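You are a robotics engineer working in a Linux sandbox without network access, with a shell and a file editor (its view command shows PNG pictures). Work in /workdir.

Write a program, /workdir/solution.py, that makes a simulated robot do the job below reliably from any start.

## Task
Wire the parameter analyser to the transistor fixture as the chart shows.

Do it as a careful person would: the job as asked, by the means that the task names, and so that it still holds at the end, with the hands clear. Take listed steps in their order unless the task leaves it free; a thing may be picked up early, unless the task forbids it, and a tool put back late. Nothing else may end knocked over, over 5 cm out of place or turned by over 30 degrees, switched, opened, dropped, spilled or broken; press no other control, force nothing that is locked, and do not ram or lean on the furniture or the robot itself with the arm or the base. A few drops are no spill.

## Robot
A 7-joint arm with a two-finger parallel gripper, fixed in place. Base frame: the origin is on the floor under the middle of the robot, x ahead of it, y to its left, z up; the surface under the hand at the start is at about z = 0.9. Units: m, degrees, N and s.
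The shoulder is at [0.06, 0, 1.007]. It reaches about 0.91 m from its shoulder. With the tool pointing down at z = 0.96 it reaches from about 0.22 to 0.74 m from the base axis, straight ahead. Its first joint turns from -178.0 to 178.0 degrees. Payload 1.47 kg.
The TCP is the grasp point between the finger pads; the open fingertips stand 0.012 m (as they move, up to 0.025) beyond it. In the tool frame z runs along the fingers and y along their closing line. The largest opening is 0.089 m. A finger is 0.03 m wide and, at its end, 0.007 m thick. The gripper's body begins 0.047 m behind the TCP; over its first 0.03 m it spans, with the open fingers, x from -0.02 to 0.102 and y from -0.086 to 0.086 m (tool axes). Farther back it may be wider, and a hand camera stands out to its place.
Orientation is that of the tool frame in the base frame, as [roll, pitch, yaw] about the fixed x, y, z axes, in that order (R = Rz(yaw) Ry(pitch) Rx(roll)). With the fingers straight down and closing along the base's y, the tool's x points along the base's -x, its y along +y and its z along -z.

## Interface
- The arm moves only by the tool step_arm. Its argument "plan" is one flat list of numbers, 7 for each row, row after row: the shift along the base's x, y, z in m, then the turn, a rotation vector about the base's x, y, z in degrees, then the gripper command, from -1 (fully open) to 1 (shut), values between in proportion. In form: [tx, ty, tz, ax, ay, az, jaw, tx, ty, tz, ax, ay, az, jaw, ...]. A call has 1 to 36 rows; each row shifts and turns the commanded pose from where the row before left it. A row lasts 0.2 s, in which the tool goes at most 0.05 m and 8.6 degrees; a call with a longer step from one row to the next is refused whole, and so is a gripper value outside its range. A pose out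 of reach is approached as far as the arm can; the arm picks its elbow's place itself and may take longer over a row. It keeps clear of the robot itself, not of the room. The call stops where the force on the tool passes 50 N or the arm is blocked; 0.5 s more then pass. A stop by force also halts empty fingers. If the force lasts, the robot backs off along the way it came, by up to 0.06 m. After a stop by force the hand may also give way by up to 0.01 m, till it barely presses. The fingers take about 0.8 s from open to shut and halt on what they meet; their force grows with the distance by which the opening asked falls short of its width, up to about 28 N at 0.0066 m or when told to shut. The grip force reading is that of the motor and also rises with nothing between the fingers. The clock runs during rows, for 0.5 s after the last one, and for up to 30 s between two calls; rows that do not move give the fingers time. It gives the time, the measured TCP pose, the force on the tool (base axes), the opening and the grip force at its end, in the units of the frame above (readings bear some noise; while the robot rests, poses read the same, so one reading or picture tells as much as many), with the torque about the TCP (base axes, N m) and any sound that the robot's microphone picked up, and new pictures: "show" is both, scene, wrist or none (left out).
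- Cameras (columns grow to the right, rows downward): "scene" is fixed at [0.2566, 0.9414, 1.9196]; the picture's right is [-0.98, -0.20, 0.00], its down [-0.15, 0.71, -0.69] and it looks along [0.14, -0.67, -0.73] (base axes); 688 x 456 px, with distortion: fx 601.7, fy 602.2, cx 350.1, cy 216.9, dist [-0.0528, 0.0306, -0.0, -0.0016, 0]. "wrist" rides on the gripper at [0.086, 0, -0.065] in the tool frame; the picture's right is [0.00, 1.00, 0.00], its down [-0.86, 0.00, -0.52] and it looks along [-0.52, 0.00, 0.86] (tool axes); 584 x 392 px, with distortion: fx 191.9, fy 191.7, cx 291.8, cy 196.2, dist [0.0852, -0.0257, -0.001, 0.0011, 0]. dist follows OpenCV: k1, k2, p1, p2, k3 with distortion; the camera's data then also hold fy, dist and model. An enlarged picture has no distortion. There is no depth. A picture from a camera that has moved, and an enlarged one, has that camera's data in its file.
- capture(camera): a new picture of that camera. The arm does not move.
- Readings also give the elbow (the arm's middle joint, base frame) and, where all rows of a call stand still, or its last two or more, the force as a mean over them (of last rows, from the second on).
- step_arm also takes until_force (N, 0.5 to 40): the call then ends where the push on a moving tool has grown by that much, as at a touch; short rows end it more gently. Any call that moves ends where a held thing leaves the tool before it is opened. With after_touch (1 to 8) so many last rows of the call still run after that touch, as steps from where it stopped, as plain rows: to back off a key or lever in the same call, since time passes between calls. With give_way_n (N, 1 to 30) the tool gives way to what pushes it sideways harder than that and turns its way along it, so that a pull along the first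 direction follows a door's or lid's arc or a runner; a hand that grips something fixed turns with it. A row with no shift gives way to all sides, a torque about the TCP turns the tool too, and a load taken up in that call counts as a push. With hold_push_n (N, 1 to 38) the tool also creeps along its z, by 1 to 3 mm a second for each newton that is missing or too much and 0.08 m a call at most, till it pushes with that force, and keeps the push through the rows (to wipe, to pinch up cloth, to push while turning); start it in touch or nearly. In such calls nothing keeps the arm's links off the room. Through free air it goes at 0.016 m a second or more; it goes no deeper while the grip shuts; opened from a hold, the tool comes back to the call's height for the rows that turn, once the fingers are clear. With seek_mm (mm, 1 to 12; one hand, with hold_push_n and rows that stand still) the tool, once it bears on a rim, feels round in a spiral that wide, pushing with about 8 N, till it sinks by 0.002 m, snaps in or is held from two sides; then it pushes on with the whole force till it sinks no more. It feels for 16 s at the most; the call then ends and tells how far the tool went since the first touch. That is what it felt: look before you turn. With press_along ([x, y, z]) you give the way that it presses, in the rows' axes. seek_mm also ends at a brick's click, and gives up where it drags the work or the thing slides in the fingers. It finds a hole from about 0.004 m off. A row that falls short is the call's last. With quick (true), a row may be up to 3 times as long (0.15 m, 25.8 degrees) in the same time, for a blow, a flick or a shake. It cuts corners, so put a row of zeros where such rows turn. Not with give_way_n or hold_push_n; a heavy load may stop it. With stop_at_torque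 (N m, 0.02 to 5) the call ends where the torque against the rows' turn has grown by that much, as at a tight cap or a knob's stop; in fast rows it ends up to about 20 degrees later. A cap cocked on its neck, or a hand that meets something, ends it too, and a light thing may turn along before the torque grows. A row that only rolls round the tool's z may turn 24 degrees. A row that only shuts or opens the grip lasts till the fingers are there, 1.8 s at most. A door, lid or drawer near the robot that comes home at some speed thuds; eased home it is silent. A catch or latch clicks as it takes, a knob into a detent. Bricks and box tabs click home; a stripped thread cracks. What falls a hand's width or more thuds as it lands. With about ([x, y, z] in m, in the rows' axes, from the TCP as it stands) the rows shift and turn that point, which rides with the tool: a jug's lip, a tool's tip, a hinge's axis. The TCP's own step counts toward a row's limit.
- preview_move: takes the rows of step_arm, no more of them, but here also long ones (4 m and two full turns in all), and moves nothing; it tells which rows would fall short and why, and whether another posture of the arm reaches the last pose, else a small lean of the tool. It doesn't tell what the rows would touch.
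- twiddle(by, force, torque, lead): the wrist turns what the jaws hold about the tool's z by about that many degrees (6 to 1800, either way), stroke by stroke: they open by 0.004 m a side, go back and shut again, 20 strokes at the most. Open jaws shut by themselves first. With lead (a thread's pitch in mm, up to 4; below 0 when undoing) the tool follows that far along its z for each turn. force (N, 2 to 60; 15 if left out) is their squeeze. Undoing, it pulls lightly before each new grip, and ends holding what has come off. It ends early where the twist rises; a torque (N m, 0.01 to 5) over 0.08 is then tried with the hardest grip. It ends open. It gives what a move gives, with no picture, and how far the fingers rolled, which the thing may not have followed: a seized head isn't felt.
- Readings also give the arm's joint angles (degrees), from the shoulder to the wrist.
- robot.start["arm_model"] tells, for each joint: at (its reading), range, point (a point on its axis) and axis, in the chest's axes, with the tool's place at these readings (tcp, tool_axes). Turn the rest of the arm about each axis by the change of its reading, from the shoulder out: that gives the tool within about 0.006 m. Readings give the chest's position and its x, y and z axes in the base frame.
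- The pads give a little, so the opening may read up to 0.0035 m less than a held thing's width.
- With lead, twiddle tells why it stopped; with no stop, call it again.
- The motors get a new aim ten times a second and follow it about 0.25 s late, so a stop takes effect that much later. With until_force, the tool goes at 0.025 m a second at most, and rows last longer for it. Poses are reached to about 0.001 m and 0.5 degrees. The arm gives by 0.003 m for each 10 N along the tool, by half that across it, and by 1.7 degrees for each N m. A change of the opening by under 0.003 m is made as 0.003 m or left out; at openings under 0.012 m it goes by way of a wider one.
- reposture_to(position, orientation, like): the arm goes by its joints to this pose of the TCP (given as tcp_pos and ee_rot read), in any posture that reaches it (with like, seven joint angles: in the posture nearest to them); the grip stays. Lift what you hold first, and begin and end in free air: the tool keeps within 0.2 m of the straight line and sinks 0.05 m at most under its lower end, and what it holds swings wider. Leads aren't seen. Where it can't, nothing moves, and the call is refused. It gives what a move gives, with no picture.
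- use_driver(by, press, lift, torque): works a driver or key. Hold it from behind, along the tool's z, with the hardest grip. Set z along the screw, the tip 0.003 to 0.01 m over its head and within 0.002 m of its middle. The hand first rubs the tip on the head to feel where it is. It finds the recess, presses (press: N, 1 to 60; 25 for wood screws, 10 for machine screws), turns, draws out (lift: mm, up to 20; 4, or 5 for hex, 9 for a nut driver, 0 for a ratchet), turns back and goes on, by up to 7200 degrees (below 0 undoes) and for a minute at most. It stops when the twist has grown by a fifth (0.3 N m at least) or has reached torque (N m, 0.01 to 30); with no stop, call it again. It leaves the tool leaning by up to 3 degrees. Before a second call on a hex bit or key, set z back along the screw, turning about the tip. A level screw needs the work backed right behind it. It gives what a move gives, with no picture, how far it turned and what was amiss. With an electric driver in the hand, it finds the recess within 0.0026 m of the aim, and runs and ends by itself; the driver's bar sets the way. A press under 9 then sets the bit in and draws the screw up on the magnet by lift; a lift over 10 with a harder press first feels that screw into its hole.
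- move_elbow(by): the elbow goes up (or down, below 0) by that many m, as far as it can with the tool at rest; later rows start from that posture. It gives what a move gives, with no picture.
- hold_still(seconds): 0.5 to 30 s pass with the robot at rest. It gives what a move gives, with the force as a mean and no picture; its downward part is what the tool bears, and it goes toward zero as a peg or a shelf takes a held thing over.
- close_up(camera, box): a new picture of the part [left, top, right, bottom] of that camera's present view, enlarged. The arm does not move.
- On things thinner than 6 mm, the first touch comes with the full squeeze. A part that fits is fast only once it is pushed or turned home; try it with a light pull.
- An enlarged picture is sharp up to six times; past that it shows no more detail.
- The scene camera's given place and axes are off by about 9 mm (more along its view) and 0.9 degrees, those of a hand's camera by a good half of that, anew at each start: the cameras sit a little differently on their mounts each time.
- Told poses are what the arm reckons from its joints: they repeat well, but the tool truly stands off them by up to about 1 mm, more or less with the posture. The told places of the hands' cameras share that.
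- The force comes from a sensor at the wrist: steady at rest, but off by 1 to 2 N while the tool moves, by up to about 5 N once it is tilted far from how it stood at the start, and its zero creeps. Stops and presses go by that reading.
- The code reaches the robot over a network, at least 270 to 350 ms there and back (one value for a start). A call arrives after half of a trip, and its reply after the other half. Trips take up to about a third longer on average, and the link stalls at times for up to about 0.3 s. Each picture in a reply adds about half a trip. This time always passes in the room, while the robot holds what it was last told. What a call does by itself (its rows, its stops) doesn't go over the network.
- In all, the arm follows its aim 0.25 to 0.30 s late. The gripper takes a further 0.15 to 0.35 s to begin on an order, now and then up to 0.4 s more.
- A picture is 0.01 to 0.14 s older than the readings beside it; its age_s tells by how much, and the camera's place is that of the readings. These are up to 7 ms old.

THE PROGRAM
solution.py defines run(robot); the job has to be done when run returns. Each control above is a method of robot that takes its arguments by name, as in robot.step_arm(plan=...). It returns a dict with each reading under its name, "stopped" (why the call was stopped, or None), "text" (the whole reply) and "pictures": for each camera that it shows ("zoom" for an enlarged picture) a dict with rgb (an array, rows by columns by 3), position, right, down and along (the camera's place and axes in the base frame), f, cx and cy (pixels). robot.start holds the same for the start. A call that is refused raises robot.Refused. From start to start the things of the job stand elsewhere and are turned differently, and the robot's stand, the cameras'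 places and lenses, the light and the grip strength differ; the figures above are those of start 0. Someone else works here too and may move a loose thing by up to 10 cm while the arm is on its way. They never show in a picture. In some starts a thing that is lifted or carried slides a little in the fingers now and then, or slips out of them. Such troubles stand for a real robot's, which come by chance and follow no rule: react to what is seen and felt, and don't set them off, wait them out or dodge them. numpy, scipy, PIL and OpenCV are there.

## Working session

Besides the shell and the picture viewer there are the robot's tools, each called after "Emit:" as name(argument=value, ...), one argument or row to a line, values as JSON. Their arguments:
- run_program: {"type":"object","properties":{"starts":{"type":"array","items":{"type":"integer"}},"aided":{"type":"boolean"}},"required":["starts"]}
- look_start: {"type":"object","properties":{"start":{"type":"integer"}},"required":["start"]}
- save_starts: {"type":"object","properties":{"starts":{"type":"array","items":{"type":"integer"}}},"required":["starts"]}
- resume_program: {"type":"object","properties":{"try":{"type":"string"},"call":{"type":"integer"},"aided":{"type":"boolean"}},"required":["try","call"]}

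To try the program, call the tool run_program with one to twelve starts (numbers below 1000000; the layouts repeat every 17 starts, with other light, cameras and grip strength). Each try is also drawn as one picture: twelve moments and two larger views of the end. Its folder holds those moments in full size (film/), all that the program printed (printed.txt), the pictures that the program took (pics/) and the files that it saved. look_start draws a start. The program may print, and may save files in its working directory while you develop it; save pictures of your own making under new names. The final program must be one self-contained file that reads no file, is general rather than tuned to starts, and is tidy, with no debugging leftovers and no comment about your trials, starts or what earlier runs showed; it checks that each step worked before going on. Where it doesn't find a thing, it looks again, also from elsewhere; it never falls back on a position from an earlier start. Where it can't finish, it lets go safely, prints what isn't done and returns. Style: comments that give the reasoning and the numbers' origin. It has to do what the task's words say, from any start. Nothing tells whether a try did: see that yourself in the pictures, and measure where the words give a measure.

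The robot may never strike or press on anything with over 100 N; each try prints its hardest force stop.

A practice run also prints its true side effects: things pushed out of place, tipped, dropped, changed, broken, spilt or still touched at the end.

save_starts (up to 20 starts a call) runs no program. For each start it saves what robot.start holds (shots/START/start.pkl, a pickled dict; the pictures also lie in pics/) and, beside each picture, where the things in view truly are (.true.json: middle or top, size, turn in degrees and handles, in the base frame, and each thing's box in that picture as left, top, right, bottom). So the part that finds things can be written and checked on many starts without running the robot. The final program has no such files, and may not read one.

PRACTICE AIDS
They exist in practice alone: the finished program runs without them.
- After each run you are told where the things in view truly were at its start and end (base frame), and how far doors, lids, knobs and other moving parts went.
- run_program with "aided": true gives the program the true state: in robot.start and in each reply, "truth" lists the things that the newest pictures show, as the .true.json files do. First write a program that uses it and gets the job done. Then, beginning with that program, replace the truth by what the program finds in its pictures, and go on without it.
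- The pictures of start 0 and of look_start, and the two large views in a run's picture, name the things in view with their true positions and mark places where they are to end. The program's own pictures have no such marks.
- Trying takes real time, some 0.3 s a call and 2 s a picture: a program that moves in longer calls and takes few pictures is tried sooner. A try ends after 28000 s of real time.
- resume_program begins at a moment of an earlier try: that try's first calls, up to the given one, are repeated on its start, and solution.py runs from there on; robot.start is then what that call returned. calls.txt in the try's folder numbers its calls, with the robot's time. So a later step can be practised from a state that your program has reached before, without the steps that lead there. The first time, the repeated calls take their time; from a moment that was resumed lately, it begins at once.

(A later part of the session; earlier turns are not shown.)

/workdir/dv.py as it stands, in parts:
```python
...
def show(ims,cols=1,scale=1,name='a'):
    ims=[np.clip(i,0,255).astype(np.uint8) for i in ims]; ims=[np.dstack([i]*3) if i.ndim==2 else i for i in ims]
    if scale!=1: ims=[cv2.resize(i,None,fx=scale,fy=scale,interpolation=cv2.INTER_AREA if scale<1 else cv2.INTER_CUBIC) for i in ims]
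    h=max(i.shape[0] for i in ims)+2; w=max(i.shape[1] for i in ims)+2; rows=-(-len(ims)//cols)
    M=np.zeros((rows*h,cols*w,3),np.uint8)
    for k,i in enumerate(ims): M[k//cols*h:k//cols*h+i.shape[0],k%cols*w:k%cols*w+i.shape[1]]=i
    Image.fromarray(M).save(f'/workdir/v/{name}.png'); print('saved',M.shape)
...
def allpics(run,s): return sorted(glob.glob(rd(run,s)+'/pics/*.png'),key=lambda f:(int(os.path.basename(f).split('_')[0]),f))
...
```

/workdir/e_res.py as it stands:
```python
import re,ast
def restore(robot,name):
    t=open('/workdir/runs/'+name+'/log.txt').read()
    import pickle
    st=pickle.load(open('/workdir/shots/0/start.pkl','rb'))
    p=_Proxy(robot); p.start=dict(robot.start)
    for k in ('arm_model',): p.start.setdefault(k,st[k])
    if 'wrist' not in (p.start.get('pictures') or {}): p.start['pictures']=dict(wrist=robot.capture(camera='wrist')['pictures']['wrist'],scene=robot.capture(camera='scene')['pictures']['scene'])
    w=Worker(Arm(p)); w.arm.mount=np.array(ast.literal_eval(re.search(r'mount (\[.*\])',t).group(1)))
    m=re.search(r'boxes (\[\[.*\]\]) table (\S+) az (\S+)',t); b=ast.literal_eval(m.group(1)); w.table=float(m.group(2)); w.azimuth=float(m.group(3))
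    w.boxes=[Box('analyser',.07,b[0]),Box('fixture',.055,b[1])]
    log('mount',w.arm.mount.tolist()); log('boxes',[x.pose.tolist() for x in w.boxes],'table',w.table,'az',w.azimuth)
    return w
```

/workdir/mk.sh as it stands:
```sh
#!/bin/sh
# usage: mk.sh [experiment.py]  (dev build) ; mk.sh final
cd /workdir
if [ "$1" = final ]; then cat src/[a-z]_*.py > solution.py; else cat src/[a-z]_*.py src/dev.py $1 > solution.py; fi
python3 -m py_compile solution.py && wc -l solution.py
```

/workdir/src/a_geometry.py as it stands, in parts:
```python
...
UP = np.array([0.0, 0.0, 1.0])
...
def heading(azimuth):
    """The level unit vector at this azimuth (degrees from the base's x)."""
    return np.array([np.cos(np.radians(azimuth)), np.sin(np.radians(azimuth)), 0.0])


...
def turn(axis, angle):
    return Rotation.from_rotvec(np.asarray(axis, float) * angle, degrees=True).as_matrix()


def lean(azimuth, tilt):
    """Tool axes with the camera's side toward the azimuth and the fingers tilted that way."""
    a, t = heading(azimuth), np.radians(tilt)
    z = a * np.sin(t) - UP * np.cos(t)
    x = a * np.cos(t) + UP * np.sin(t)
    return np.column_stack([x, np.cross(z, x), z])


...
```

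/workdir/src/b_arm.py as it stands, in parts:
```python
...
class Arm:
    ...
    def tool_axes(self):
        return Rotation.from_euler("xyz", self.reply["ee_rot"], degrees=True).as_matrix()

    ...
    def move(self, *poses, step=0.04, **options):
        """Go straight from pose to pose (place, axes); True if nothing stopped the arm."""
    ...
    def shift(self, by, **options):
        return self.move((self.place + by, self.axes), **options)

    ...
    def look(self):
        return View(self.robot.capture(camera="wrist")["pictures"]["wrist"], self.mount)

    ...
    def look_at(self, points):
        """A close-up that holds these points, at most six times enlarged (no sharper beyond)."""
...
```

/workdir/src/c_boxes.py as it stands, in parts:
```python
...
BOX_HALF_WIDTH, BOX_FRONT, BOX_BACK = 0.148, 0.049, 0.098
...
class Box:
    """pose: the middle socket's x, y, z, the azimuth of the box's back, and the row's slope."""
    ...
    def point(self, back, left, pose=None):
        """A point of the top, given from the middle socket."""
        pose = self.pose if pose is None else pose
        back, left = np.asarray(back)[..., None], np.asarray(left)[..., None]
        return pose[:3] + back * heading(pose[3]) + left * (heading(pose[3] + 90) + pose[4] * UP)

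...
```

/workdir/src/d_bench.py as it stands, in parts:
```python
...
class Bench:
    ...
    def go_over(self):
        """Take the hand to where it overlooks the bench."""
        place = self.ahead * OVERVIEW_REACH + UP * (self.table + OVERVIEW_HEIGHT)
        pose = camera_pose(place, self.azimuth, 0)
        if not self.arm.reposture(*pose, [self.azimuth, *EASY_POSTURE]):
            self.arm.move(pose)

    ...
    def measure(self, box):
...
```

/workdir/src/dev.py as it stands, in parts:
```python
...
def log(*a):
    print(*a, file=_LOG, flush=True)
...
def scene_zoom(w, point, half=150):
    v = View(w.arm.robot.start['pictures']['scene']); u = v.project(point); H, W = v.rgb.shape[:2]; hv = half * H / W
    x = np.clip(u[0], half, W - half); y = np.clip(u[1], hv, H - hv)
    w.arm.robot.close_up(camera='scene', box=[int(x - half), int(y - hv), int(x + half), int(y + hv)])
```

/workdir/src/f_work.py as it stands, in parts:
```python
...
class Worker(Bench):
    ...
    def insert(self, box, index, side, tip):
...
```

```bash
cd /workdir; for s in 0 10 11 14; do echo == $s; sed -n '/^boxes/,$p' runs/017_start$s/log.txt | grep -v '^   \.\|^boxes' | cut -c1-130 | awk '!/^push/ || NR%2==0'; done
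cat > /tmp/p.py <<'E'
import sys; sys.path.insert(0,'/workdir')
from dv import *
ims=[]
for s in (0,10,11,14):
    fs=allpics(17,s); print([os.path.basename(f) for f in fs[9:]])
E
python3 /tmp/p.py
```

```text
== 0
white [ 0.6268 -0.4101  0.9084] -77.1461614346149 0.7313823223114014
grasp 0 0 15 0.0
touch [-0.1782 -1.1634  0.3024]
width 0.0132
pull 1 9 [ 0.6172 -0.4066  0.9378] f [ 0.8 -1.5 -0.4] 1.7 w 0.0132
pull 2 9 [ 0.6074 -0.4037  0.9383] f [ 1.  -2.  -0.1] 2.2 w 0.0132
pull 3 9 [ 0.5982 -0.4     0.9381] f [ 2.1 -1.1 -0.6] 2.4 w 0.0132
pull 4 9 [ 0.5902 -0.3961  0.9384] f [ 4.3 -1.2 -1.7] 4.8 w 0.0128
pull 5 9 [ 0.5811 -0.3925  0.9388] f [ 5.7 -1.  -2.9] 6.5 w 0.0128
pull 6 9 [ 0.5715 -0.3904  0.9384] f [ 5.2 -1.6 -2.5] 6.0 w 0.0128
pull 7 9 [ 0.5619 -0.3876  0.9395] f [ 5.4 -1.1 -2.7] 6.1 w 0.0128
pull 8 9 [ 0.5529 -0.3844  0.9397] f [ 6.2 -1.1 -2.8] 6.9 w 0.0128
pull 9 9 [ 0.544  -0.3816  0.937 ] f [ 6.  -1.  -1.7] 6.3 w 0.0128
pull 10 9 [ 0.5395 -0.3833  0.9362] f [ 7.   0.7 -2.3] 7.4 w 0.0128
pull 11 9 [ 0.5361 -0.3857  0.9359] f [ 7.3  3.4 -2.7] 8.5 w 0.0132
pull 12 9 [ 0.533  -0.3873  0.9358] f [ 9.   5.  -3.2] 10.8 w 0.0132
pull 13 9 [ 0.53   -0.39    0.9347] f [ 9.7  7.2 -3.2] 12.5 w 0.0132
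moved [-0.0104  0.0065 -0.0001 -4.2464 -0.0004]
face [0.6769 0.7907 0.7061]
push 0 d [0. 0. 0.] f [-1.  -0.5  0.2]
push 2 d [0.2 0.  0. ] f [-11.1   2.7   2.9]
push 4 d [ 0.6 -0.5  0.5] f [-17.    4.1   0.5]
push 6 d [ 2.8 -1.1  2.1] f [-19.5   3.3  -2.6]
push 8 d [ 6.3 -1.4  4.3] f [-20.1   3.2  -5.2]
push 10 d [21.6 -0.2 12.3] f [-0.1 -0.1  0.1]
push 12 d [29.9 -1.3 13. ] f [-0.3  0.1  0.2]
moved [-0.0033  0.0052 -0.     -4.8305 -0.0016]
== 10
yellow [ 0.6572 -0.4098  0.9083] -77.89056238243688 0.7761685848236084
grasp 0 0 25 0.0
touch [ 0.5383 -0.9868  1.2181]
width 0.0132
pull 1 13 [ 0.6453 -0.402   0.9392] f [ 0.7 -1.   0.3] 1.3 w 0.0132
pull 2 13 [ 0.6358 -0.3995  0.9389] f [-0.2 -2.2  0.6] 2.3 w 0.0132
pull 3 13 [ 0.626  -0.3968  0.9391] f [ 0.7 -0.6  0. ] 0.9 w 0.0132
pull 4 13 [ 0.6162 -0.3942  0.9396] f [ 1.5  0.8 -0.6] 1.8 w 0.0132
pull 5 13 [ 0.6063 -0.3914  0.9393] f [ 2.6  1.2 -1.3] 3.1 w 0.0132
pull 6 13 [ 0.5973 -0.3886  0.94  ] f [ 4.   2.3 -1.6] 4.9 w 0.0129
pull 7 13 [ 0.5886 -0.3854  0.9398] f [ 5.9  2.2 -2.5] 6.8 w 0.0129
pull 8 13 [ 0.5794 -0.3831  0.9402] f [ 6.3  2.7 -3.4] 7.7 w 0.0129
pull 9 13 [ 0.5699 -0.3811  0.9406] f [ 6.2  2.8 -3.5] 7.7 w 0.0129
pull 10 13 [ 0.5591 -0.3791  0.941 ] f [ 6.4  2.4 -3.3] 7.6 w 0.0129
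pull 11 13 [ 0.5495 -0.377   0.9408] f [ 6.4  2.8 -3.4] 7.8 w 0.0129
pull 12 13 [ 0.5398 -0.3748  0.9412] f [ 6.9  2.9 -3.7] 8.3 w 0.0129
pull 13 13 [ 0.5304 -0.3733  0.9388] f [ 7.6  3.6 -2.9] 8.9 w 0.0129
pull 14 13 [ 0.5262 -0.3754  0.9378] f [ 7.8  4.8 -3.1] 9.7 w 0.0129
pull 15 13 [ 0.5225 -0.3776  0.9381] f [ 8.   6.6 -3.5] 10.9 w 0.0129
pull 16 13 [ 0.5194 -0.3802  0.9377] f [ 8.9  8.7 -3.9] 13.0 w 0.0129
moved [-0.0116  0.0058 -0.001  -4.9598  0.0023]
face [-2.8782  0.0461  1.9725]
push 1 d [0.3 0.1 0. ] f [-4.7  0.1  0.9]
push 3 d [ 0.9 -0.4 -0.3] f [-14.1   3.    4. ]
push 5 d [ 2.3 -1.   0.5] f [-18.1   2.7   0.9]
push 7 d [ 2.7 -1.1  1.1] f [-23.5   3.4  -3.1]
push 9 d [ 8.3 -1.5  4.4] f [-20.9   2.5  -3.8]
push 11 d [23.6 -0.9 13.7] f [-0.1  0.  -0.1]
push 13 d [31.7 -1.5 13.5] f [ 0.2  0.1 -0.4]
moved [-0.0037  0.0048  0.     -5.7263 -0.0012]
== 11
yellow [ 0.6681 -0.3859  0.9081] -83.58560657306447 0.7816601991653442
grasp 0 0 35 0.0
touch [ 0.6255 -0.2975  1.0295]
width 0.0132
pull 1 12 [ 0.6576 -0.3728  0.9387] f [ 0.2 -2.   0.3] 2.0 w 0.0128
pull 2 12 [ 0.6482 -0.3683  0.9395] f [ 0.  -1.9  0.5] 2.0 w 0.0128
pull 3 12 [ 0.6389 -0.3654  0.9396] f [-0.1 -1.3  0.5] 1.4 w 0.0128
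pull 4 12 [ 0.6293 -0.3621  0.9401] f [ 0.  -1.3  0.3] 1.3 w 0.0128
pull 5 12 [ 0.6202 -0.3588  0.9394] f [ 0.2 -0.8  0.2] 0.8 w 0.0128
pull 6 12 [ 0.6104 -0.3551  0.9409] f [ 0.3 -0.3  0.3] 0.5 w 0.0128
pull 7 12 [ 0.6016 -0.3518  0.9414] f [ 1.9  0.9 -0.3] 2.1 w 0.0128
pull 8 12 [ 0.5931 -0.3482  0.9406] f [ 3.   1.7 -0.7] 3.5 w 0.0128
pull 9 12 [ 0.5836 -0.3437  0.9405] f [ 3.7  2.  -0.9] 4.3 w 0.0128
pull 10 12 [ 0.5755 -0.3407  0.9416] f [ 4.   2.2 -0.8] 4.6 w 0.0128
pull 11 12 [ 0.5677 -0.3368  0.9418] f [ 6.4  3.2 -1.7] 7.4 w 0.0128
pull 12 12 [ 0.5596 -0.3322  0.9392] f [ 9.2  4.4 -1.8] 10.4 w 0.0128
pull 13 12 [ 0.5562 -0.3343  0.9382] f [10.4  5.7 -2.1] 12.0 w 0.0128
moved [-0.0021  0.0009 -0.0001 -0.8452 -0.0009]
face [ 0.1062 -0.4119 -0.3029]
push 0 d [0. 0. 0.] f [-0.3  0.   0.1]
push 2 d [ 0.2 -0.2  0.2] f [-10.5   1.5   2.4]
push 4 d [ 0.5 -0.4  0.6] f [-17.    2.2   0. ]
push 6 d [ 5.8 -0.7  1.8] f [-14.3   1.   -4.8]
push 8 d [ 9.3 -1.   4.5] f [-15.1   0.9  -4.5]
push 10 d [22.2 -0.3 14.9] f [-0.1 -0.1 -0.2]
push 12 d [30.4 -0.1 14.3] f [-0.2  0.1 -0.3]
moved [ 0.0086  0.0006  0.0002 -0.8173 -0.001 ]
== 14
yellow [ 0.7073 -0.3408  0.908 ] -77.15485194997933 0.5880709171295166
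grasp 0 0 15 inf
grasp -10 0 15 inf
grasp 10 0 15 0.30069583718793647
touch [ 1.5914 -0.3489  0.5399]
width 0.0132
pull 1 13 [ 0.6973 -0.3379  0.9356] f [ 1.6  0.  -1.4] 2.1 w 0.0132
pull 2 13 [ 0.6879 -0.3357  0.9362] f [ 2.2 -0.8 -1.3] 2.7 w 0.0132
pull 3 13 [ 0.678  -0.3334  0.9364] f [ 3.3 -1.1 -1.8] 3.9 w 0.0132
pull 4 13 [ 0.6687 -0.3315  0.9362] f [ 4.4 -1.1 -2.2] 5.0 w 0.0132
pull 5 13 [ 0.6597 -0.3292  0.9365] f [ 5.1 -1.5 -2.8] 6.0 w 0.0132
pull 6 13 [ 0.6497 -0.3276  0.9372] f [ 5.4 -1.8 -3.2] 6.5 w 0.0132
pull 7 13 [ 0.6403 -0.326   0.9372] f [ 5.6 -1.9 -3.4] 6.8 w 0.0132
pull 8 13 [ 0.6299 -0.3234  0.9373] f [ 5.4 -2.1 -3.6] 6.8 w 0.0132
pull 9 13 [ 0.6198 -0.3215  0.9378] f [ 5.2 -1.8 -3.6] 6.6 w 0.0132
pull 10 13 [ 0.6104 -0.319   0.9388] f [ 5.1 -1.8 -4. ] 6.7 w 0.0132
pull 11 13 [ 0.6008 -0.317   0.9388] f [ 5.6 -1.4 -4. ] 7.0 w 0.0132
pull 12 13 [ 0.5914 -0.3148  0.939 ] f [ 5.4 -1.5 -4.1] 6.9 w 0.0132
pull 13 13 [ 0.5824 -0.3129  0.9367] f [ 6.  -0.7 -3.2] 6.8 w 0.0132
pull 14 13 [ 0.5781 -0.3144  0.9361] f [ 6.9  1.2 -3.4] 7.8 w 0.0132
pull 15 13 [ 0.5746 -0.316   0.9361] f [ 7.   3.2 -3.1] 8.3 w 0.0132
pull 16 13 [ 0.571  -0.3181  0.9359] f [ 7.8  5.3 -2.9] 9.9 w 0.0132
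pull 17 13 [ 0.5678 -0.3201  0.9362] f [ 8.9  7.6 -3.4] 12.2 w 0.0132
['024_zoom.png', '027_wrist.png', '053_zoom.png', '056_zoom.png', '070_zoom.png', '082_wrist.png', '084_zoom.png', '087_zoom.png', '089_wrist.png', '090_zoom.png']
['024_zoom.png', '027_wrist.png', '057_zoom.png', '060_zoom.png', '074_zoom.png', '087_wrist.png', '089_zoom.png', '092_zoom.png', '094_wrist.png', '095_zoom.png']
['024_zoom.png', '027_wrist.png', '053_zoom.png', '056_zoom.png', '071_zoom.png', '082_wrist.png', '085_zoom.png', '087_zoom.png', '090_wrist.png', '091_zoom.png']
['025_zoom.png', '027_wrist.png', '059_zoom.png', '061_zoom.png']
```

```bash
cd /workdir
grep -n -B3 -A3 '^moved' runs/017_start11/log.txt | head -12 | cut -c1-150
cat e_res.py > e_pad.py; cat >> e_pad.py <<'E'
def run(robot):
    w=restore(robot,'017_start11'); arm=w.arm; fx=w.boxes[1]; fx.pose+=[-0.0021,0.0009,0,-0.8452,0]
    back=heading(fx.azimuth)
    axes=turn(heading(fx.azimuth+90),-13)@lean(fx.azimuth-90,0)
    sgn=-np.sign(axes[:,1]@back); log(axes)
    touch=fx.point(-BOX_FRONT,0)-UP*0.010-axes@[0,sgn*0.0444,0.024]
    arm.opening=0.089
    arm.move((touch-back*0.015+UP*0.06,axes),(touch-back*0.012,axes)); zero=arm.force
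    arm.move((touch+back*0.01,axes),step=0.003,until_force=3); t0=arm.tcp; log('face',(t0-touch)*1000,'w',arm.width)
    arm.look()
    for k in range(26):
        d=arm.tcp-t0; f=arm.force-zero
        log('push',k,'d',d*1000,'f',f,'w',arm.width)
        if d@back>0.03 or np.linalg.norm(f)>42 or (k>2 and np.linalg.norm(f)<2): break
        arm.shift(back*0.002+UP*(0.0015 if d[2]<0.009 else 0))
        if k in (8,14): scene_zoom(w,fx.centre,90)
    arm.look()
    arm.shift(-UP*0.006-back*0.004,step=0.002); arm.shift(-back*0.02,step=0.005); arm.shift(UP*0.08)
    w.go_over(); arm.look_at([fx.point(-0.15,0.2),fx.point(0.1,-0.25)])
E
./mk.sh e_pad.py
```

```text
61-   . 42 close_up wrist
62-   . 43 step 79.2 [0.6044, -0.1436, 1.1354] F [-0.4, -0.5, -0.7] w 0.024 q [-1, -5, -15, 107, 10, 48, -22]  
63-   . 44 close_up wrist
64:moved [-0.0021  0.0009 -0.0001 -0.8452 -0.0009]
65-   . 45 step 82.9 [0.5821, -0.1414, 0.964] F [-0.3, -0.1, 0.0] w 0.0844 q [-2, 13, -14, 100, 3, 65, -17]  
66-   . 46 step 85.4 [0.5975, -0.1408, 0.9638] F [-0.6, -0.1, 0.1] w 0.0848 q [-2, 17, -14, 96, 4, 67, -17] stopped in row 8: the force on the tool ch
67-face [ 0.1062 -0.4119 -0.3029]
--
100-   . 65 capture wrist
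101-   . 66 step 112.8 [0.614, -0.141, 1.1358] F [-0.5, -0.6, -0.4] w 0.012 q [1, -4, -17, 105, 10, 49, -22]  
102-   . 67 close_up wrist
103:moved [ 0.0086  0.0006  0.0002 -0.8173 -0.001 ]
983 solution.py
```

Emit:
resume_program(
  try="017_start11",
  call=44,
)

```text
start 11: the program ran to its end; ended at 103 s after 14 calls; force stops 0; side effects: none; picture: runs/018_start11/film.png
truly, at the start (base frame, m): red lead middle [0.374, 0.103, 0.902]; red plug middle [0.386, 0.435, 0.906], turned -2.0 degrees; red plug middle [0.362, -0.229, 0.906], turned 178.0 degrees; orange lead middle [0.499, -0.032, 0.902]; orange plug middle [0.494, 0.298, 0.906], turned -7.0 degrees; orange plug middle [0.503, -0.363, 0.906], turned -179.0 degrees; blue lead middle [0.332, 0.026, 0.902]; blue plug middle [0.329, 0.358, 0.906], turned 0.0 degrees; blue plug middle [0.332, -0.306, 0.906], turned -180.0 degrees; green lead middle [0.489, 0.058, 0.904]; green plug middle [0.477, 0.387, 0.906], turned -1.0 degrees; green plug middle [0.477, -0.269, 0.906], turned 180.0 degrees; yellow lead middle [0.631, -0.056, 0.902]; yellow plug middle [0.597, 0.274, 0.906], turned 6.0 degrees; yellow plug middle [0.668, -0.386, 0.906], turned -174.0 degrees; black lead middle [0.481, 0.111, 0.904]
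truly, at the end (base frame, m): red lead middle [0.374, 0.103, 0.902]; red plug middle [0.386, 0.435, 0.906], turned -2.0 degrees; red plug middle [0.362, -0.229, 0.906], turned 178.0 degrees; orange lead middle [0.499, -0.032, 0.902]; orange plug middle [0.494, 0.298, 0.906], turned -7.0 degrees; orange plug middle [0.503, -0.363, 0.906], turned -179.0 degrees; blue lead middle [0.332, 0.026, 0.902]; blue plug middle [0.329, 0.358, 0.906], turned 0.0 degrees; blue plug middle [0.332, -0.306, 0.906], turned -180.0 degrees; green lead middle [0.489, 0.058, 0.904]; green plug middle [0.477, 0.387, 0.906], turned -1.0 degrees; green plug middle [0.477, -0.269, 0.906], turned 180.0 degrees; yellow lead middle [0.622, -0.053, 0.903]; yellow plug middle [0.597, 0.274, 0.906], turned 6.0 degrees; yellow plug middle [0.553, -0.341, 0.913], turned 144.0 degrees; black lead middle [0.481, 0.111, 0.904]
```

```bash
cd /workdir && cut -c1-200 runs/018_start11/log.txt; cat > /tmp/p.py <<'E'
import sys; sys.path.insert(0,'/workdir')
from dv import *
fs=allpics(18,11); print([os.path.basename(f) for f in fs])
show([np.array(Image.open(f).convert('RGB')) for f in fs[-3:]],3,1)
E
python3 /tmp/p.py
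```

```text
mount [-0.0014453417837826284, 0.005818777209155776, -0.0020493462827977276, 9.9148474675134e-05, -0.0023149213852293503, 0.009011678530865729]
boxes [[0.6751897509369191, 0.18119668224733587, 0.9707463669405668, -0.04712856182503219, 0.0005926437245289341], [0.6644749843672749, -0.1414969903173667, 0.9561696768549268, 0.6587044310311858, 0.0
[[-0.0033 -0.9744  0.2249]
 [-1.      0.0032 -0.0007]
 [ 0.     -0.225  -0.9744]]
   . 1 step 85.6 [0.6405, -0.1404, 0.9801] F [-0.5, -0.2, -0.1] w 0.0884 q [-1, 15, -14, 100, 9, 52, 70]  
   . 2 step 88.1 [0.6616, -0.1406, 0.9798] F [-0.4, -0.1, -0.3] w 0.0884 q [-2, 19, -13, 94, 9, 54, 70]  
face [10.3618 -0.0393  0.2576] w 0.0884
   . 3 capture wrist
push 0 d [0. 0. 0.] f [ 0.1  0.1 -0.2] w 0.0884
   . 4 step 89.8 [0.6638, -0.1401, 0.9812] F [-0.5, -0.2, -0.1] w 0.0884 q [-2, 19, -13, 93, 9, 54, 70]  
push 1 d [2.2 0.5 1.4] f [0. 0. 0.] w 0.0884
   . 5 step 91.0 [0.6657, -0.1397, 0.9831] F [-0.4, -0.1, -0.3] w 0.0884 q [-2, 19, -13, 93, 9, 55, 70]  
push 2 d [4.1 0.9 3.3] f [ 0.1  0.1 -0.2] w 0.0884
   . 6 step 92.1 [0.6674, -0.1402, 0.9844] F [-0.6, -0.1, -0.4] w 0.0884 q [-2, 20, -13, 92, 9, 55, 70]  
push 3 d [5.8 0.4 4.6] f [-0.1  0.1 -0.3] w 0.0884
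   . 7 capture wrist
   . 8 step 95.2 [0.6637, -0.1404, 0.9789] F [-0.2, -0.4, 1.5] w 0.0888 q [-2, 19, -13, 93, 9, 54, 70]  
   . 9 step 96.8 [0.6432, -0.1403, 0.9775] F [-0.3, -0.3, -0.1] w 0.0884 q [-2, 15, -14, 99, 9, 52, 70]  
   . 10 step 98.5 [0.6434, -0.1401, 1.0573] F [-0.5, -0.2, -0.3] w 0.0884 q [-2, 14, -14, 88, 7, 65, 71]  
   . 11 repo 101.9 [0.3805, 0.0054, 1.2598] F [-0.6, -0.6, -0.5] w 0.0884 q [1, -45, 0, 117, 0, 77, 0]  
   . 12 close_up wrist
['057_zoom.png', '058_wrist.png', '059_scene.png', '063_wrist.png', '067_wrist.png', '074_zoom.png']
saved (394, 1758, 3)
```

View /workdir/v/a.png

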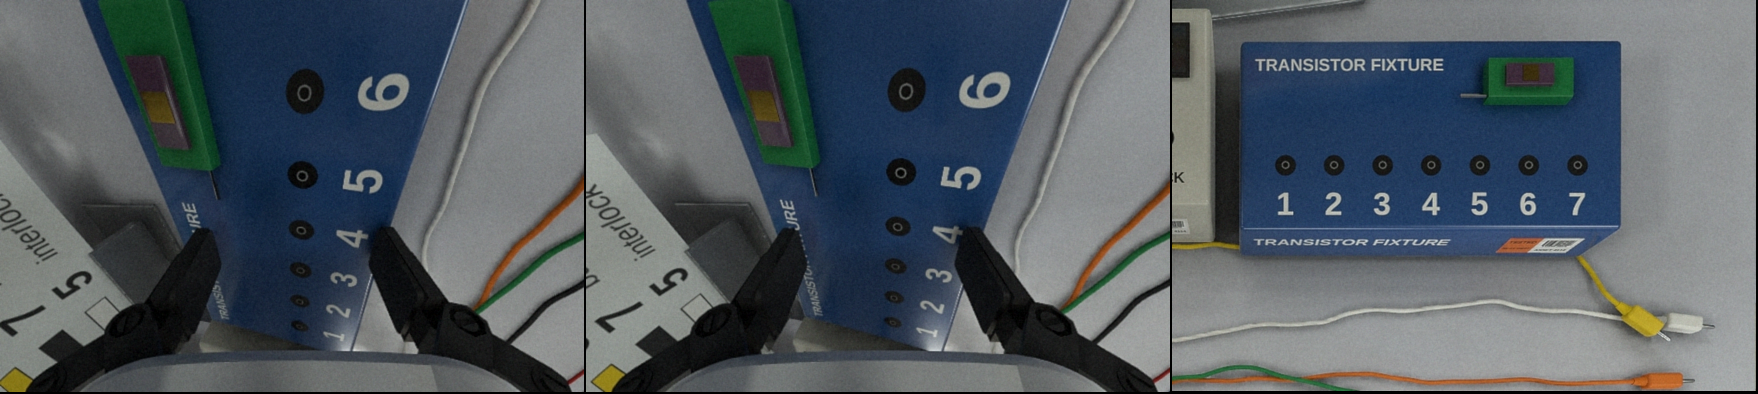

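```bash
cd /workdir && sed -i 's/sgn\*0.0444,0.024\]/sgn*0.0444,0.012]/' e_pad.py && ./mk.sh e_pad.py
```

```text
983 solution.py
```

Emit:
resume_program(
  try="017_start11",
  call=44,
)

```text
start 11: the program ran to its end; ended at 111 s after 22 calls; force stops 0; side effects: none; picture: runs/019_start11/film.png
truly, at the start (base frame, m): red lead middle [0.374, 0.103, 0.902]; red plug middle [0.386, 0.435, 0.906], turned -2.0 degrees; red plug middle [0.362, -0.229, 0.906], turned 178.0 degrees; orange lead middle [0.499, -0.032, 0.902]; orange plug middle [0.494, 0.298, 0.906], turned -7.0 degrees; orange plug middle [0.503, -0.363, 0.906], turned -179.0 degrees; blue lead middle [0.332, 0.026, 0.902]; blue plug middle [0.329, 0.358, 0.906], turned 0.0 degrees; blue plug middle [0.332, -0.306, 0.906], turned -180.0 degrees; green lead middle [0.489, 0.058, 0.904]; green plug middle [0.477, 0.387, 0.906], turned -1.0 degrees; green plug middle [0.477, -0.269, 0.906], turned 180.0 degrees; yellow lead middle [0.631, -0.056, 0.902]; yellow plug middle [0.597, 0.274, 0.906], turned 6.0 degrees; yellow plug middle [0.668, -0.386, 0.906], turned -174.0 degrees; black lead middle [0.481, 0.111, 0.904]
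truly, at the end (base frame, m): red lead middle [0.374, 0.103, 0.902]; red plug middle [0.386, 0.435, 0.906], turned -2.0 degrees; red plug middle [0.362, -0.229, 0.906], turned 178.0 degrees; orange lead middle [0.499, -0.032, 0.902]; orange plug middle [0.494, 0.298, 0.906], turned -7.0 degrees; orange plug middle [0.503, -0.363, 0.906], turned -179.0 degrees; blue lead middle [0.332, 0.026, 0.902]; blue plug middle [0.329, 0.358, 0.906], turned 0.0 degrees; blue plug middle [0.332, -0.306, 0.906], turned -180.0 degrees; green lead middle [0.489, 0.058, 0.904]; green plug middle [0.477, 0.387, 0.906], turned -1.0 degrees; green plug middle [0.477, -0.269, 0.906], turned 180.0 degrees; yellow lead middle [0.627, -0.054, 0.903]; yellow plug middle [0.597, 0.274, 0.906], turned 6.0 degrees; yellow plug middle [0.56, -0.335, 0.912], turned 130.0 degrees; black lead middle [0.481, 0.111, 0.904]
```

```bash
cd /workdir && grep -v '^   \.' runs/019_start11/log.txt | cut -c1-200 | tail -n +6; cat > /tmp/p.py <<'E'
import sys; sys.path.insert(0,'/workdir')
from dv import *
fs=allpics(19,11); print([os.path.basename(f) for f in fs])
show([cv2.resize(np.array(Image.open(f).convert('RGB')),(584,392)) for f in fs[-5:]],3,1)
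E
python3 /tmp/p.py
```

```text
face [-0.2376  0.3695  0.3501] w 0.0888
push 0 d [0. 0. 0.] f [-1.   0.   0.2] w 0.0888
push 1 d [0.3 0.  0.4] f [-4.9 -0.2 -1.3] w 0.0888
push 2 d [0.4 0.  0.4] f [-7.9  0.5 -2.1] w 0.0888
push 3 d [0.3 0.1 0.2] f [-12.7   0.7  -3.3] w 0.0892
push 4 d [0.5 0.  0.1] f [-16.1   1.6  -3.5] w 0.0892
push 5 d [0.8 0.  0. ] f [-20.9   1.9  -4.4] w 0.0892
push 6 d [ 5.9 -0.6  2.2] f [-13.3   0.8  -5.6] w 0.0892
push 7 d [ 6.  -0.6  2.4] f [-17.2   1.2  -6.4] w 0.0892
push 8 d [ 6.3 -0.7  2.5] f [-21.1   1.8  -7. ] w 0.0892
push 9 d [11.8 -1.3  6.6] f [-14.    0.6  -6.5] w 0.0892
push 10 d [19.5 -0.4 17. ] f [ 0.1  0.  -0.2] w 0.0884
['058_zoom.png', '059_wrist.png', '060_scene.png', '064_wrist.png', '075_zoom.png', '078_wrist.png', '084_zoom.png']
saved (788, 1758, 3)
```

View /workdir/v/a.png

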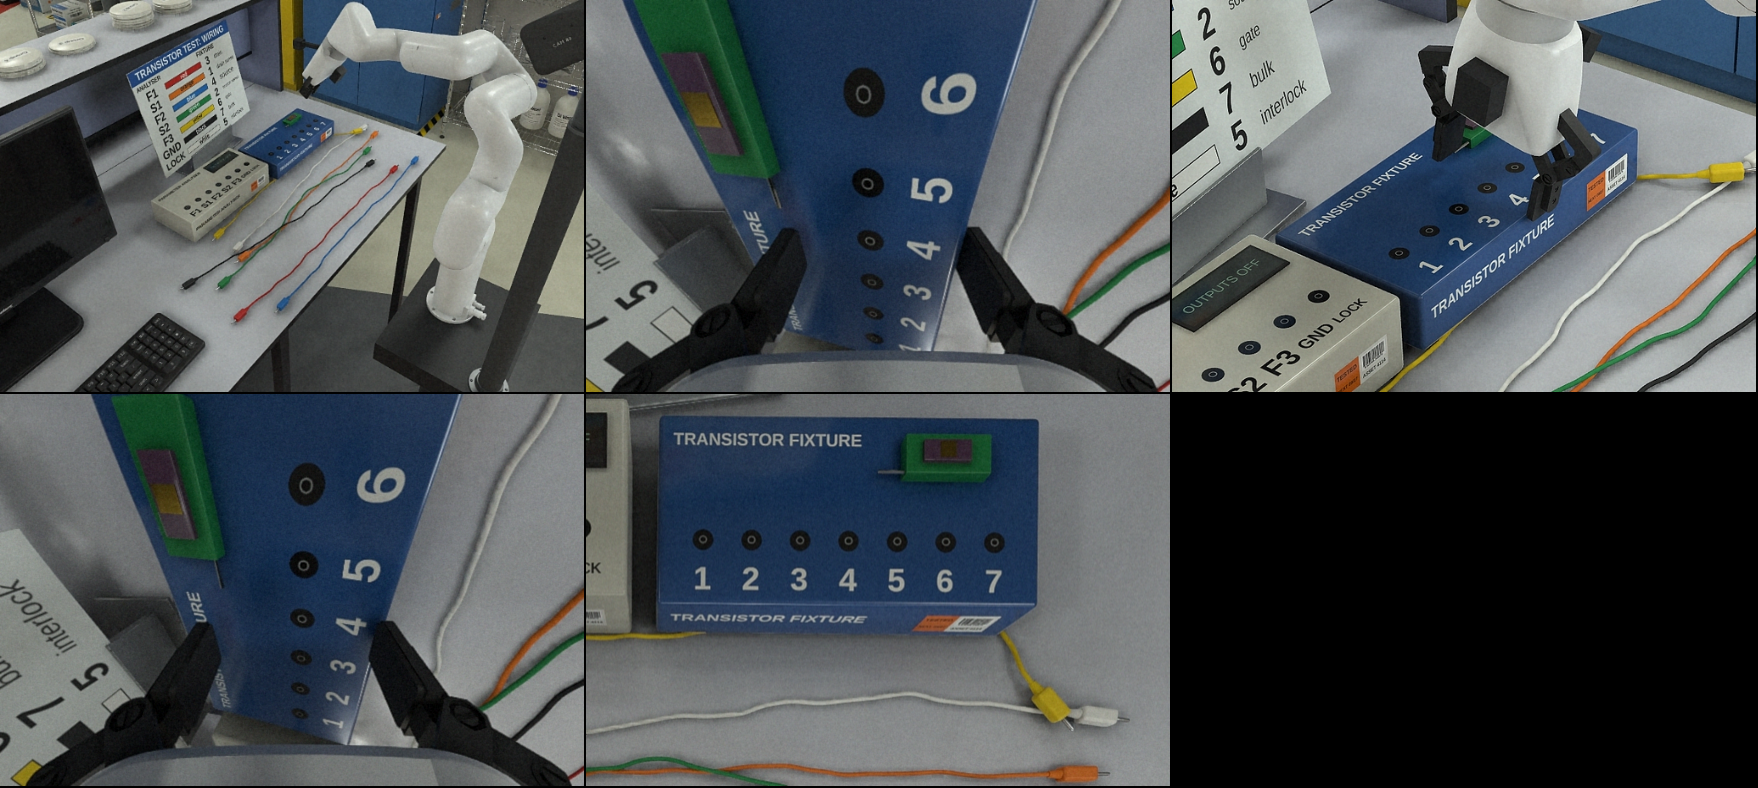

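```bash
cd /workdir && cat e_res.py > e_pad.py; cat >> e_pad.py <<'E'
def run(robot):
    w=restore(robot,'017_start11'); arm=w.arm; fx=w.boxes[1]; fx.pose+=[-0.0021,0.0009,0,-0.8452,0]
    back=heading(fx.azimuth)
    axes=turn(heading(fx.azimuth+90),-17)@lean(fx.azimuth-90,0)
    sgn=-np.sign(axes[:,1]@back)
    touch=fx.point(-BOX_FRONT,0)-UP*0.014-axes@[0,sgn*0.0444,0.012]
    arm.opening=0.089
    arm.move((touch-back*0.015+UP*0.06,axes),(touch-back*0.012,axes)); zero=arm.force
    arm.move((touch+back*0.01,axes),step=0.003,until_force=3); t0=arm.tcp; log('face',(t0-touch)*1000,'w',arm.width)
    c0=arm.place.copy()
    def st(k):
        d=arm.tcp-t0; f=arm.force-zero
        log('push',k,'d',d*1000,'cmd',(arm.place-c0)*1000,'f',f,'w',arm.width,'rot',Rotation.from_matrix(arm.tool_axes@axes.T).as_rotvec(degrees=True).round(1)); return d,f
    for k in range(22):
        d,f=st(k); N=-f@back
        if d[2]>0.007: break
        arm.shift(back*np.clip((15-N)*0.0004,-0.002,0.003)+UP*(0.002 if N>8 else 0))
    scene_zoom(w,fx.centre,70); arm.look()
    for k in range(14):
        arm.shift(back*0.003); d,f=st(k)
        if d@back>0.032 or np.linalg.norm(f)>42 or np.linalg.norm(f)<2: break
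    scene_zoom(w,fx.centre,70); arm.look()
    arm.shift(-UP*0.014-back*0.004,step=0.002); arm.shift(-back*0.02,step=0.005); arm.shift(UP*0.08)
    w.go_over(); arm.look_at([fx.point(-0.15,0.2),fx.point(0.1,-0.25)])
E
./mk.sh e_pad.py
```

```text
988 solution.py
```

Emit:
resume_program(
  try="017_start11",
  call=44,
)

```text
start 11: the program ran to its end; ended at 124 s after 35 calls; force stops 0; side effects: none; picture: runs/020_start11/film.png
truly, at the start (base frame, m): red lead middle [0.374, 0.103, 0.902]; red plug middle [0.386, 0.435, 0.906], turned -2.0 degrees; red plug middle [0.362, -0.229, 0.906], turned 178.0 degrees; orange lead middle [0.499, -0.032, 0.902]; orange plug middle [0.494, 0.298, 0.906], turned -7.0 degrees; orange plug middle [0.503, -0.363, 0.906], turned -179.0 degrees; blue lead middle [0.332, 0.026, 0.902]; blue plug middle [0.329, 0.358, 0.906], turned 0.0 degrees; blue plug middle [0.332, -0.306, 0.906], turned -180.0 degrees; green lead middle [0.489, 0.058, 0.904]; green plug middle [0.477, 0.387, 0.906], turned -1.0 degrees; green plug middle [0.477, -0.269, 0.906], turned 180.0 degrees; yellow lead middle [0.631, -0.056, 0.902]; yellow plug middle [0.597, 0.274, 0.906], turned 6.0 degrees; yellow plug middle [0.668, -0.386, 0.906], turned -174.0 degrees; black lead middle [0.481, 0.111, 0.904]
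truly, at the end (base frame, m): red lead middle [0.374, 0.103, 0.902]; red plug middle [0.386, 0.435, 0.906], turned -2.0 degrees; red plug middle [0.362, -0.229, 0.906], turned 178.0 degrees; orange lead middle [0.499, -0.032, 0.902]; orange plug middle [0.494, 0.298, 0.906], turned -7.0 degrees; orange plug middle [0.503, -0.363, 0.906], turned -179.0 degrees; blue lead middle [0.332, 0.026, 0.902]; blue plug middle [0.329, 0.358, 0.906], turned 0.0 degrees; blue plug middle [0.332, -0.306, 0.906], turned -180.0 degrees; green lead middle [0.489, 0.058, 0.904]; green plug middle [0.477, 0.387, 0.906], turned -1.0 degrees; green plug middle [0.477, -0.269, 0.906], turned 180.0 degrees; yellow lead middle [0.636, -0.053, 0.902]; yellow plug middle [0.597, 0.274, 0.906], turned 6.0 degrees; yellow plug middle [0.579, -0.325, 0.908], turned 123.0 degrees; black lead middle [0.481, 0.111, 0.904]
```

```bash
cd /workdir && grep -v '^   \.' runs/020_start11/log.txt | cut -c1-200 | tail -n +3; cat > /tmp/p.py <<'E'
import sys; sys.path.insert(0,'/workdir')
from dv import *
fs=allpics(20,11); print([os.path.basename(f) for f in fs])
show([cv2.resize(np.array(Image.open(f).convert('RGB')),(584,392)) for f in (fs[-5],fs[-3],fs[-1])],3,1)
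E
python3 /tmp/p.py
```

```text
face [-0.2265  0.4643  0.4734] w 0.0888
push 0 d [0. 0. 0.] cmd [0. 0. 0.] f [-1.   0.1 -0.2] w 0.0888 rot [ 0.  0. -0.]
push 1 d [ 0.5 -0.1 -0.4] cmd [ 3.     -0.0098  0.    ] f [-7.5  1.6  0.8] w 0.0888 rot [ 0.1  0.5 -0. ]
push 2 d [ 0.5 -0.2 -0.5] cmd [ 5.9979 -0.0195  0.    ] f [-11.9   2.    1.8] w 0.0892 rot [ 0.1  0.9 -0. ]
push 3 d [ 0.9 -0.4 -0.6] cmd [ 7.2353 -0.0236  2.    ] f [-14.7   2.4   0.3] w 0.0892 rot [ 0.2  1.1 -0. ]
push 4 d [ 1.  -0.4 -0.5] cmd [ 7.3522 -0.0239  4.    ] f [-15.    2.5  -1.6] w 0.0892 rot [ 0.2  1.1 -0. ]
push 5 d [ 1.  -0.3 -0.3] cmd [ 7.349  -0.0239  6.    ] f [-14.3   2.3  -3.9] w 0.0892 rot [ 0.2  1.1 -0. ]
push 6 d [ 1.2 -0.6  0.3] cmd [ 7.626  -0.0248  8.    ] f [-13.6   1.8  -6. ] w 0.0892 rot [0.1 1.  0.1]
push 7 d [ 1.9 -0.7  2.1] cmd [ 8.1837 -0.0266 10.    ] f [-14.1   1.4  -6.1] w 0.0892 rot [ 0.1  1.  -0. ]
push 8 d [ 1.8 -0.9  3.1] cmd [ 8.5419 -0.0278 12.    ] f [-15.2   1.6  -6.9] w 0.0892 rot [0.1 1.1 0.1]
push 9 d [ 1.8 -0.9  5.8] cmd [ 8.4599 -0.0275 14.    ] f [-13.9   0.3  -6.5] w 0.0892 rot [0.  1.  0.1]
push 10 d [ 1.8 -1.   7.4] cmd [ 8.8995 -0.029  16.    ] f [-14.8   1.3  -6.8] w 0.0892 rot [0.1 1.1 0.1]
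push 0 d [ 5.1 -1.   8.6] cmd [11.8995 -0.0387 16.    ] f [-15.    1.4  -5. ] w 0.0892 rot [ 0.1  1.1 -0. ]
push 1 d [ 7.5 -1.7  9.2] cmd [14.8995 -0.0485 16.    ] f [-15.2   1.   -4.7] w 0.0892 rot [ 0.1  1.2 -0.1]
push 2 d [11.7 -1.6  9.5] cmd [17.8995 -0.0583 16.    ] f [-13.7   0.4  -5.2] w 0.0892 rot [ 0.1  1.1 -0.1]
push 3 d [11.9 -1.6  9.3] cmd [20.8994 -0.068  16.    ] f [-19.7   1.1  -3.5] w 0.0892 rot [ 0.1  1.4 -0.2]
push 4 d [12.2 -1.8  9. ] cmd [23.8994 -0.0778 16.    ] f [-26.4   2.4  -2.1] w 0.0892 rot [ 0.2  2.  -0.2]
push 5 d [21.4 -1.  10.5] cmd [26.8994 -0.0876 16.    ] f [-11.5   0.2  -4. ] w 0.0892 rot [ 0.2  1.  -0.3]
push 6 d [21.6 -1.2 10.4] cmd [29.8994 -0.0973 16.    ] f [-17.8   1.6  -2.8] w 0.0892 rot [ 0.2  1.3 -0.4]
push 7 d [22.  -1.5 10. ] cmd [32.8994 -0.1071 16.    ] f [-27.2   3.   -1. ] w 0.0892 rot [ 0.2  2.  -0.5]
push 8 d [30.2 -0.5 10.6] cmd [35.8994 -0.1169 16.    ] f [-13.3   1.1  -4.3] w 0.0892 rot [ 0.2  1.1 -0.4]
push 9 d [30.4 -0.7 10.5] cmd [38.8993 -0.1266 16.    ] f [-20.6   2.9  -2.5] w 0.0892 rot [ 0.3  1.5 -0.6]
push 10 d [30.7 -0.8  9.8] cmd [41.8993 -0.1364 16.    ] f [-27.7   3.1  -0.8] w 0.0892 rot [ 0.3  2.  -0.6]
push 11 d [38.2 -0.6 10.3] cmd [44.8993 -0.1461 16.    ] f [-16.6   2.3  -3. ] w 0.0892 rot [ 0.3  1.3 -0.7]
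['058_zoom.png', '059_wrist.png', '060_scene.png', '076_zoom.png', '077_wrist.png', '092_zoom.png', '093_wrist.png', '099_zoom.png']
saved (394, 1758, 3)
```

View /workdir/v/a.png

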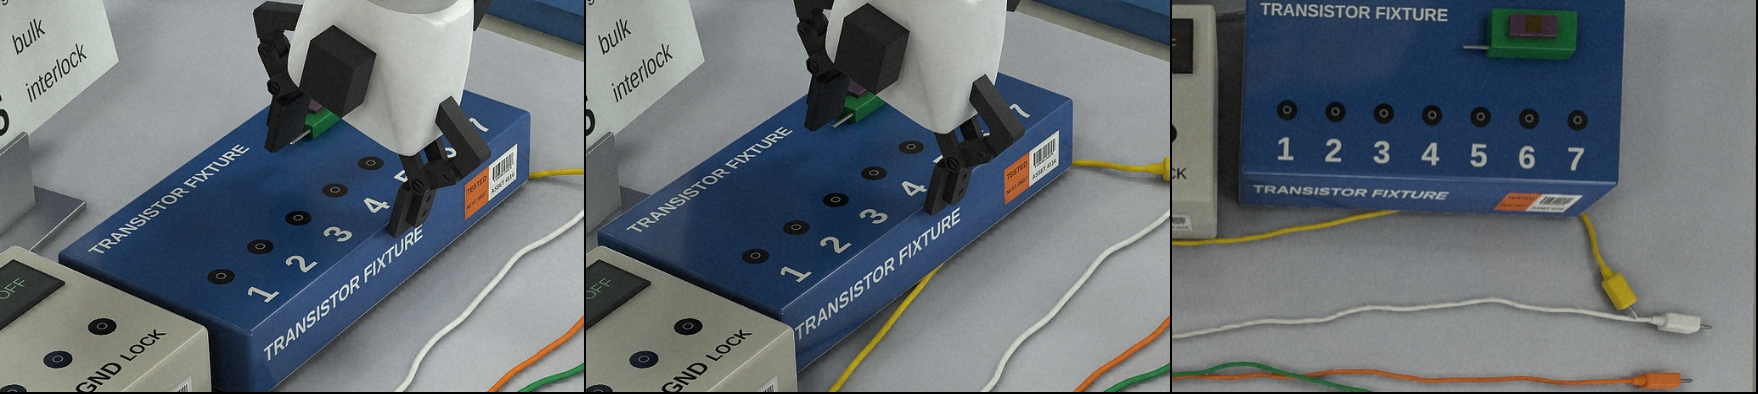

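```bash
cd /workdir
grep -h '^poke' runs/013_start*/log.txt | sed 's/([^)]*)//g' | awk '{printf "%s %s |",$2,$3; for(i=4;i<=NF;i++){split($i,a,":"); if(a[2]>0.9) printf " %s",$i}; print ""}' | cut -c1-170; grep -h '^touch' runs/013_start*/log.txt | awk '{printf "%s ",$2}'
```

```text
0 snap | 1.1:2.4 4.1:2.4 5.8:3.4 7.5:4.7 8.3:6.6 9.1:8.0 11.1:9.2 13.5:9.1
0 snap | 0.7:1.7 3.2:3.0 4.9:3.2 7.3:4.5 8.1:6.7 9.4:9.6 11.5:9.7 13.7:11.0
0 snap | -2.3:2.8 -2.2:5.3 -2.2:7.6 2.9:3.8 2.9:6.9 5.4:7.4 5.9:9.9 6.3:12.3 7.0:14.6 7.4:17.3 8.0:19.2 9.4:20.4 11.8:19.5
0 snap | 2.5:2.7 3.7:5.0 6.1:4.7 7.1:7.2 7.6:8.5 8.1:11.1 8.9:13.5 9.3:15.7 12.5:15.1
0 snap | 1.8:1.9 3.3:3.9 5.0:4.7 6.9:5.0 7.8:8.0 8.9:11.5 9.5:13.5 12.8:13.1
0 snap | 1.7:1.1 3.1:2.7 3.9:4.4 6.9:4.2 7.3:6.4 8.1:8.4 8.9:10.5 11.0:11.1 13.1:11.0
0 snap | -0.2:3.9 0.5:4.1 3.0:4.6 6.0:3.2 7.2:6.4 7.9:10.2 8.6:14.0 8.9:18.8 12.9:15.7
0 snap | 1.6:1.4 2.6:3.6 3.3:5.3 3.9:7.9 7.2:7.3 7.2:9.5 7.9:12.7 8.5:14.8 8.9:17.5 9.4:19.3 13.5:18.2
0 -4.6:2.4 | -4.6:6.2 -4.7:8.5 -4.6:11.5
0.003 snap | -1.8:1.5 -0.5:3.9 2.1:4.2 3.0:6.1 3.8:8.1 4.2:10.2 4.6:11.9 5.1:14.3 5.5:16.7 6.4:18.5 8.7:18.3
0 snap | 0.9:2.6 3.1:2.6 4.3:4.3 7.8:3.5 8.0:6.1 8.6:8.2 9.2:10.7 9.7:13.4 10.1:14.7 13.0:15.4 14.4:16.8
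0 -3.4:0.0 | -2.6:2.6 -2.5:5.6 -2.7:9.4 -2.6:11.9
0.003 snap | -1.2:1.4 0.9:2.1 2.2:4.0 4.5:4.5 5.3:5.7 5.5:9.1 5.7:12.5 5.9:15.1 6.2:17.3 6.4:19.7 6.8:22.3 7.0:25.4 7.2:28.0 7.6:30.2 15.3:24.7
0 snap | 0.8:2.5 2.3:3.1 3.3:5.2 4.2:7.0 7.1:5.8 7.5:8.6 8.2:11.1 8.8:13.4 9.2:15.8 9.8:18.3 13.4:17.3
0 snap | 0.7:2.1 2.7:2.8 3.5:4.6 4.5:6.9 7.4:5.3 7.7:8.4 8.3:10.8 8.7:13.1 9.3:16.0 9.7:18.1 11.5:19.7 11.8:21.5 14.2:22.0
0 snap | 1.6:1.5 2.5:3.7 3.4:5.7 3.8:7.4 7.5:6.2 7.5:8.4 7.8:11.2 7.9:13.2 8.4:15.1 8.8:17.4 13.6:15.5
0 -2.1:0.1 | 3.1:3.1 3.8:4.9 4.6:6.4 8.1:5.8 8.1:8.2 8.2:9.9 8.7:11.9 9.2:13.9 9.9:16.0 11.3:17.0 11.6:19.2 11.6:22.5 11.8:24.5 12.2:26.3 12.3:28.2 16.7:27.5 16.8:30.4 16
0 snap | 3.7:1.4 4.1:3.5 5.1:5.3 8.2:5.5 8.7:7.3 9.3:9.5 9.8:11.9 12.5:12.3 13.4:12.8
0 snap | 0.8:1.3 2.5:2.5 3.4:4.4 6.4:4.1 7.3:5.4 7.8:7.7 8.2:9.7 8.9:12.0 9.6:14.4 13.7:12.5
0 snap | 3.6:1.5 4.9:4.4 7.0:3.6 8.5:5.2 9.0:7.7 9.7:9.8 10.3:11.7 14.1:9.9
0 snap | 2.9:2.5 4.1:3.9 6.4:3.8 7.4:5.3 8.3:7.5 9.0:8.9 9.8:10.4 12.2:10.8
0 snap | 1.6:1.8 3.4:3.5 4.2:5.2 7.6:4.4 7.9:6.8 8.6:9.1 9.3:11.0 9.7:13.6 9.9:15.8 14.1:12.8
0 snap | -1.5:1.8 -0.1:4.1 1.2:4.1 3.6:5.0 3.9:7.5 4.7:9.7 5.4:11.6 5.8:13.5 9.9:11.5
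0 snap | 3.4:2.1 4.9:4.0 7.2:4.0 7.9:5.8 8.6:7.8 9.2:10.1 9.8:11.8 10.8:13.9 11.3:15.8 11.8:18.1 12.2:20.4 12.4:22.7 12.5:25.1 12.7:28.0 12.7:30.0 12.8:32.2 16.7:31.8
0 snap | 4.0:1.6 5.0:3.3 7.2:3.0 8.8:5.1 9.4:6.6 10.0:8.7 12.4:8.9 14.8:9.5
0 snap | 1.9:1.0 3.1:3.0 4.0:4.6 7.0:4.2 7.6:6.2 8.2:8.4 8.9:10.0 9.4:12.1 13.3:10.6
0 snap | -1.2:1.4 -1.1:4.8 -0.5:6.2 5.6:3.0 6.4:4.4 7.0:6.0 7.8:7.6 8.9:9.9 9.4:12.1 11.0:12.8 11.1:15.7 10.9:19.1 10.9:21.4 10.9:24.5 11.2:26.5 11.2:29.2 11.2:32.4 11.9:
1.3 1.0 1.2 1.2 1.1 0.7 1.2 1.1 1.3 1.3 1.0 1.2 0.7 1.0 1.1 0.9 1.1 
```

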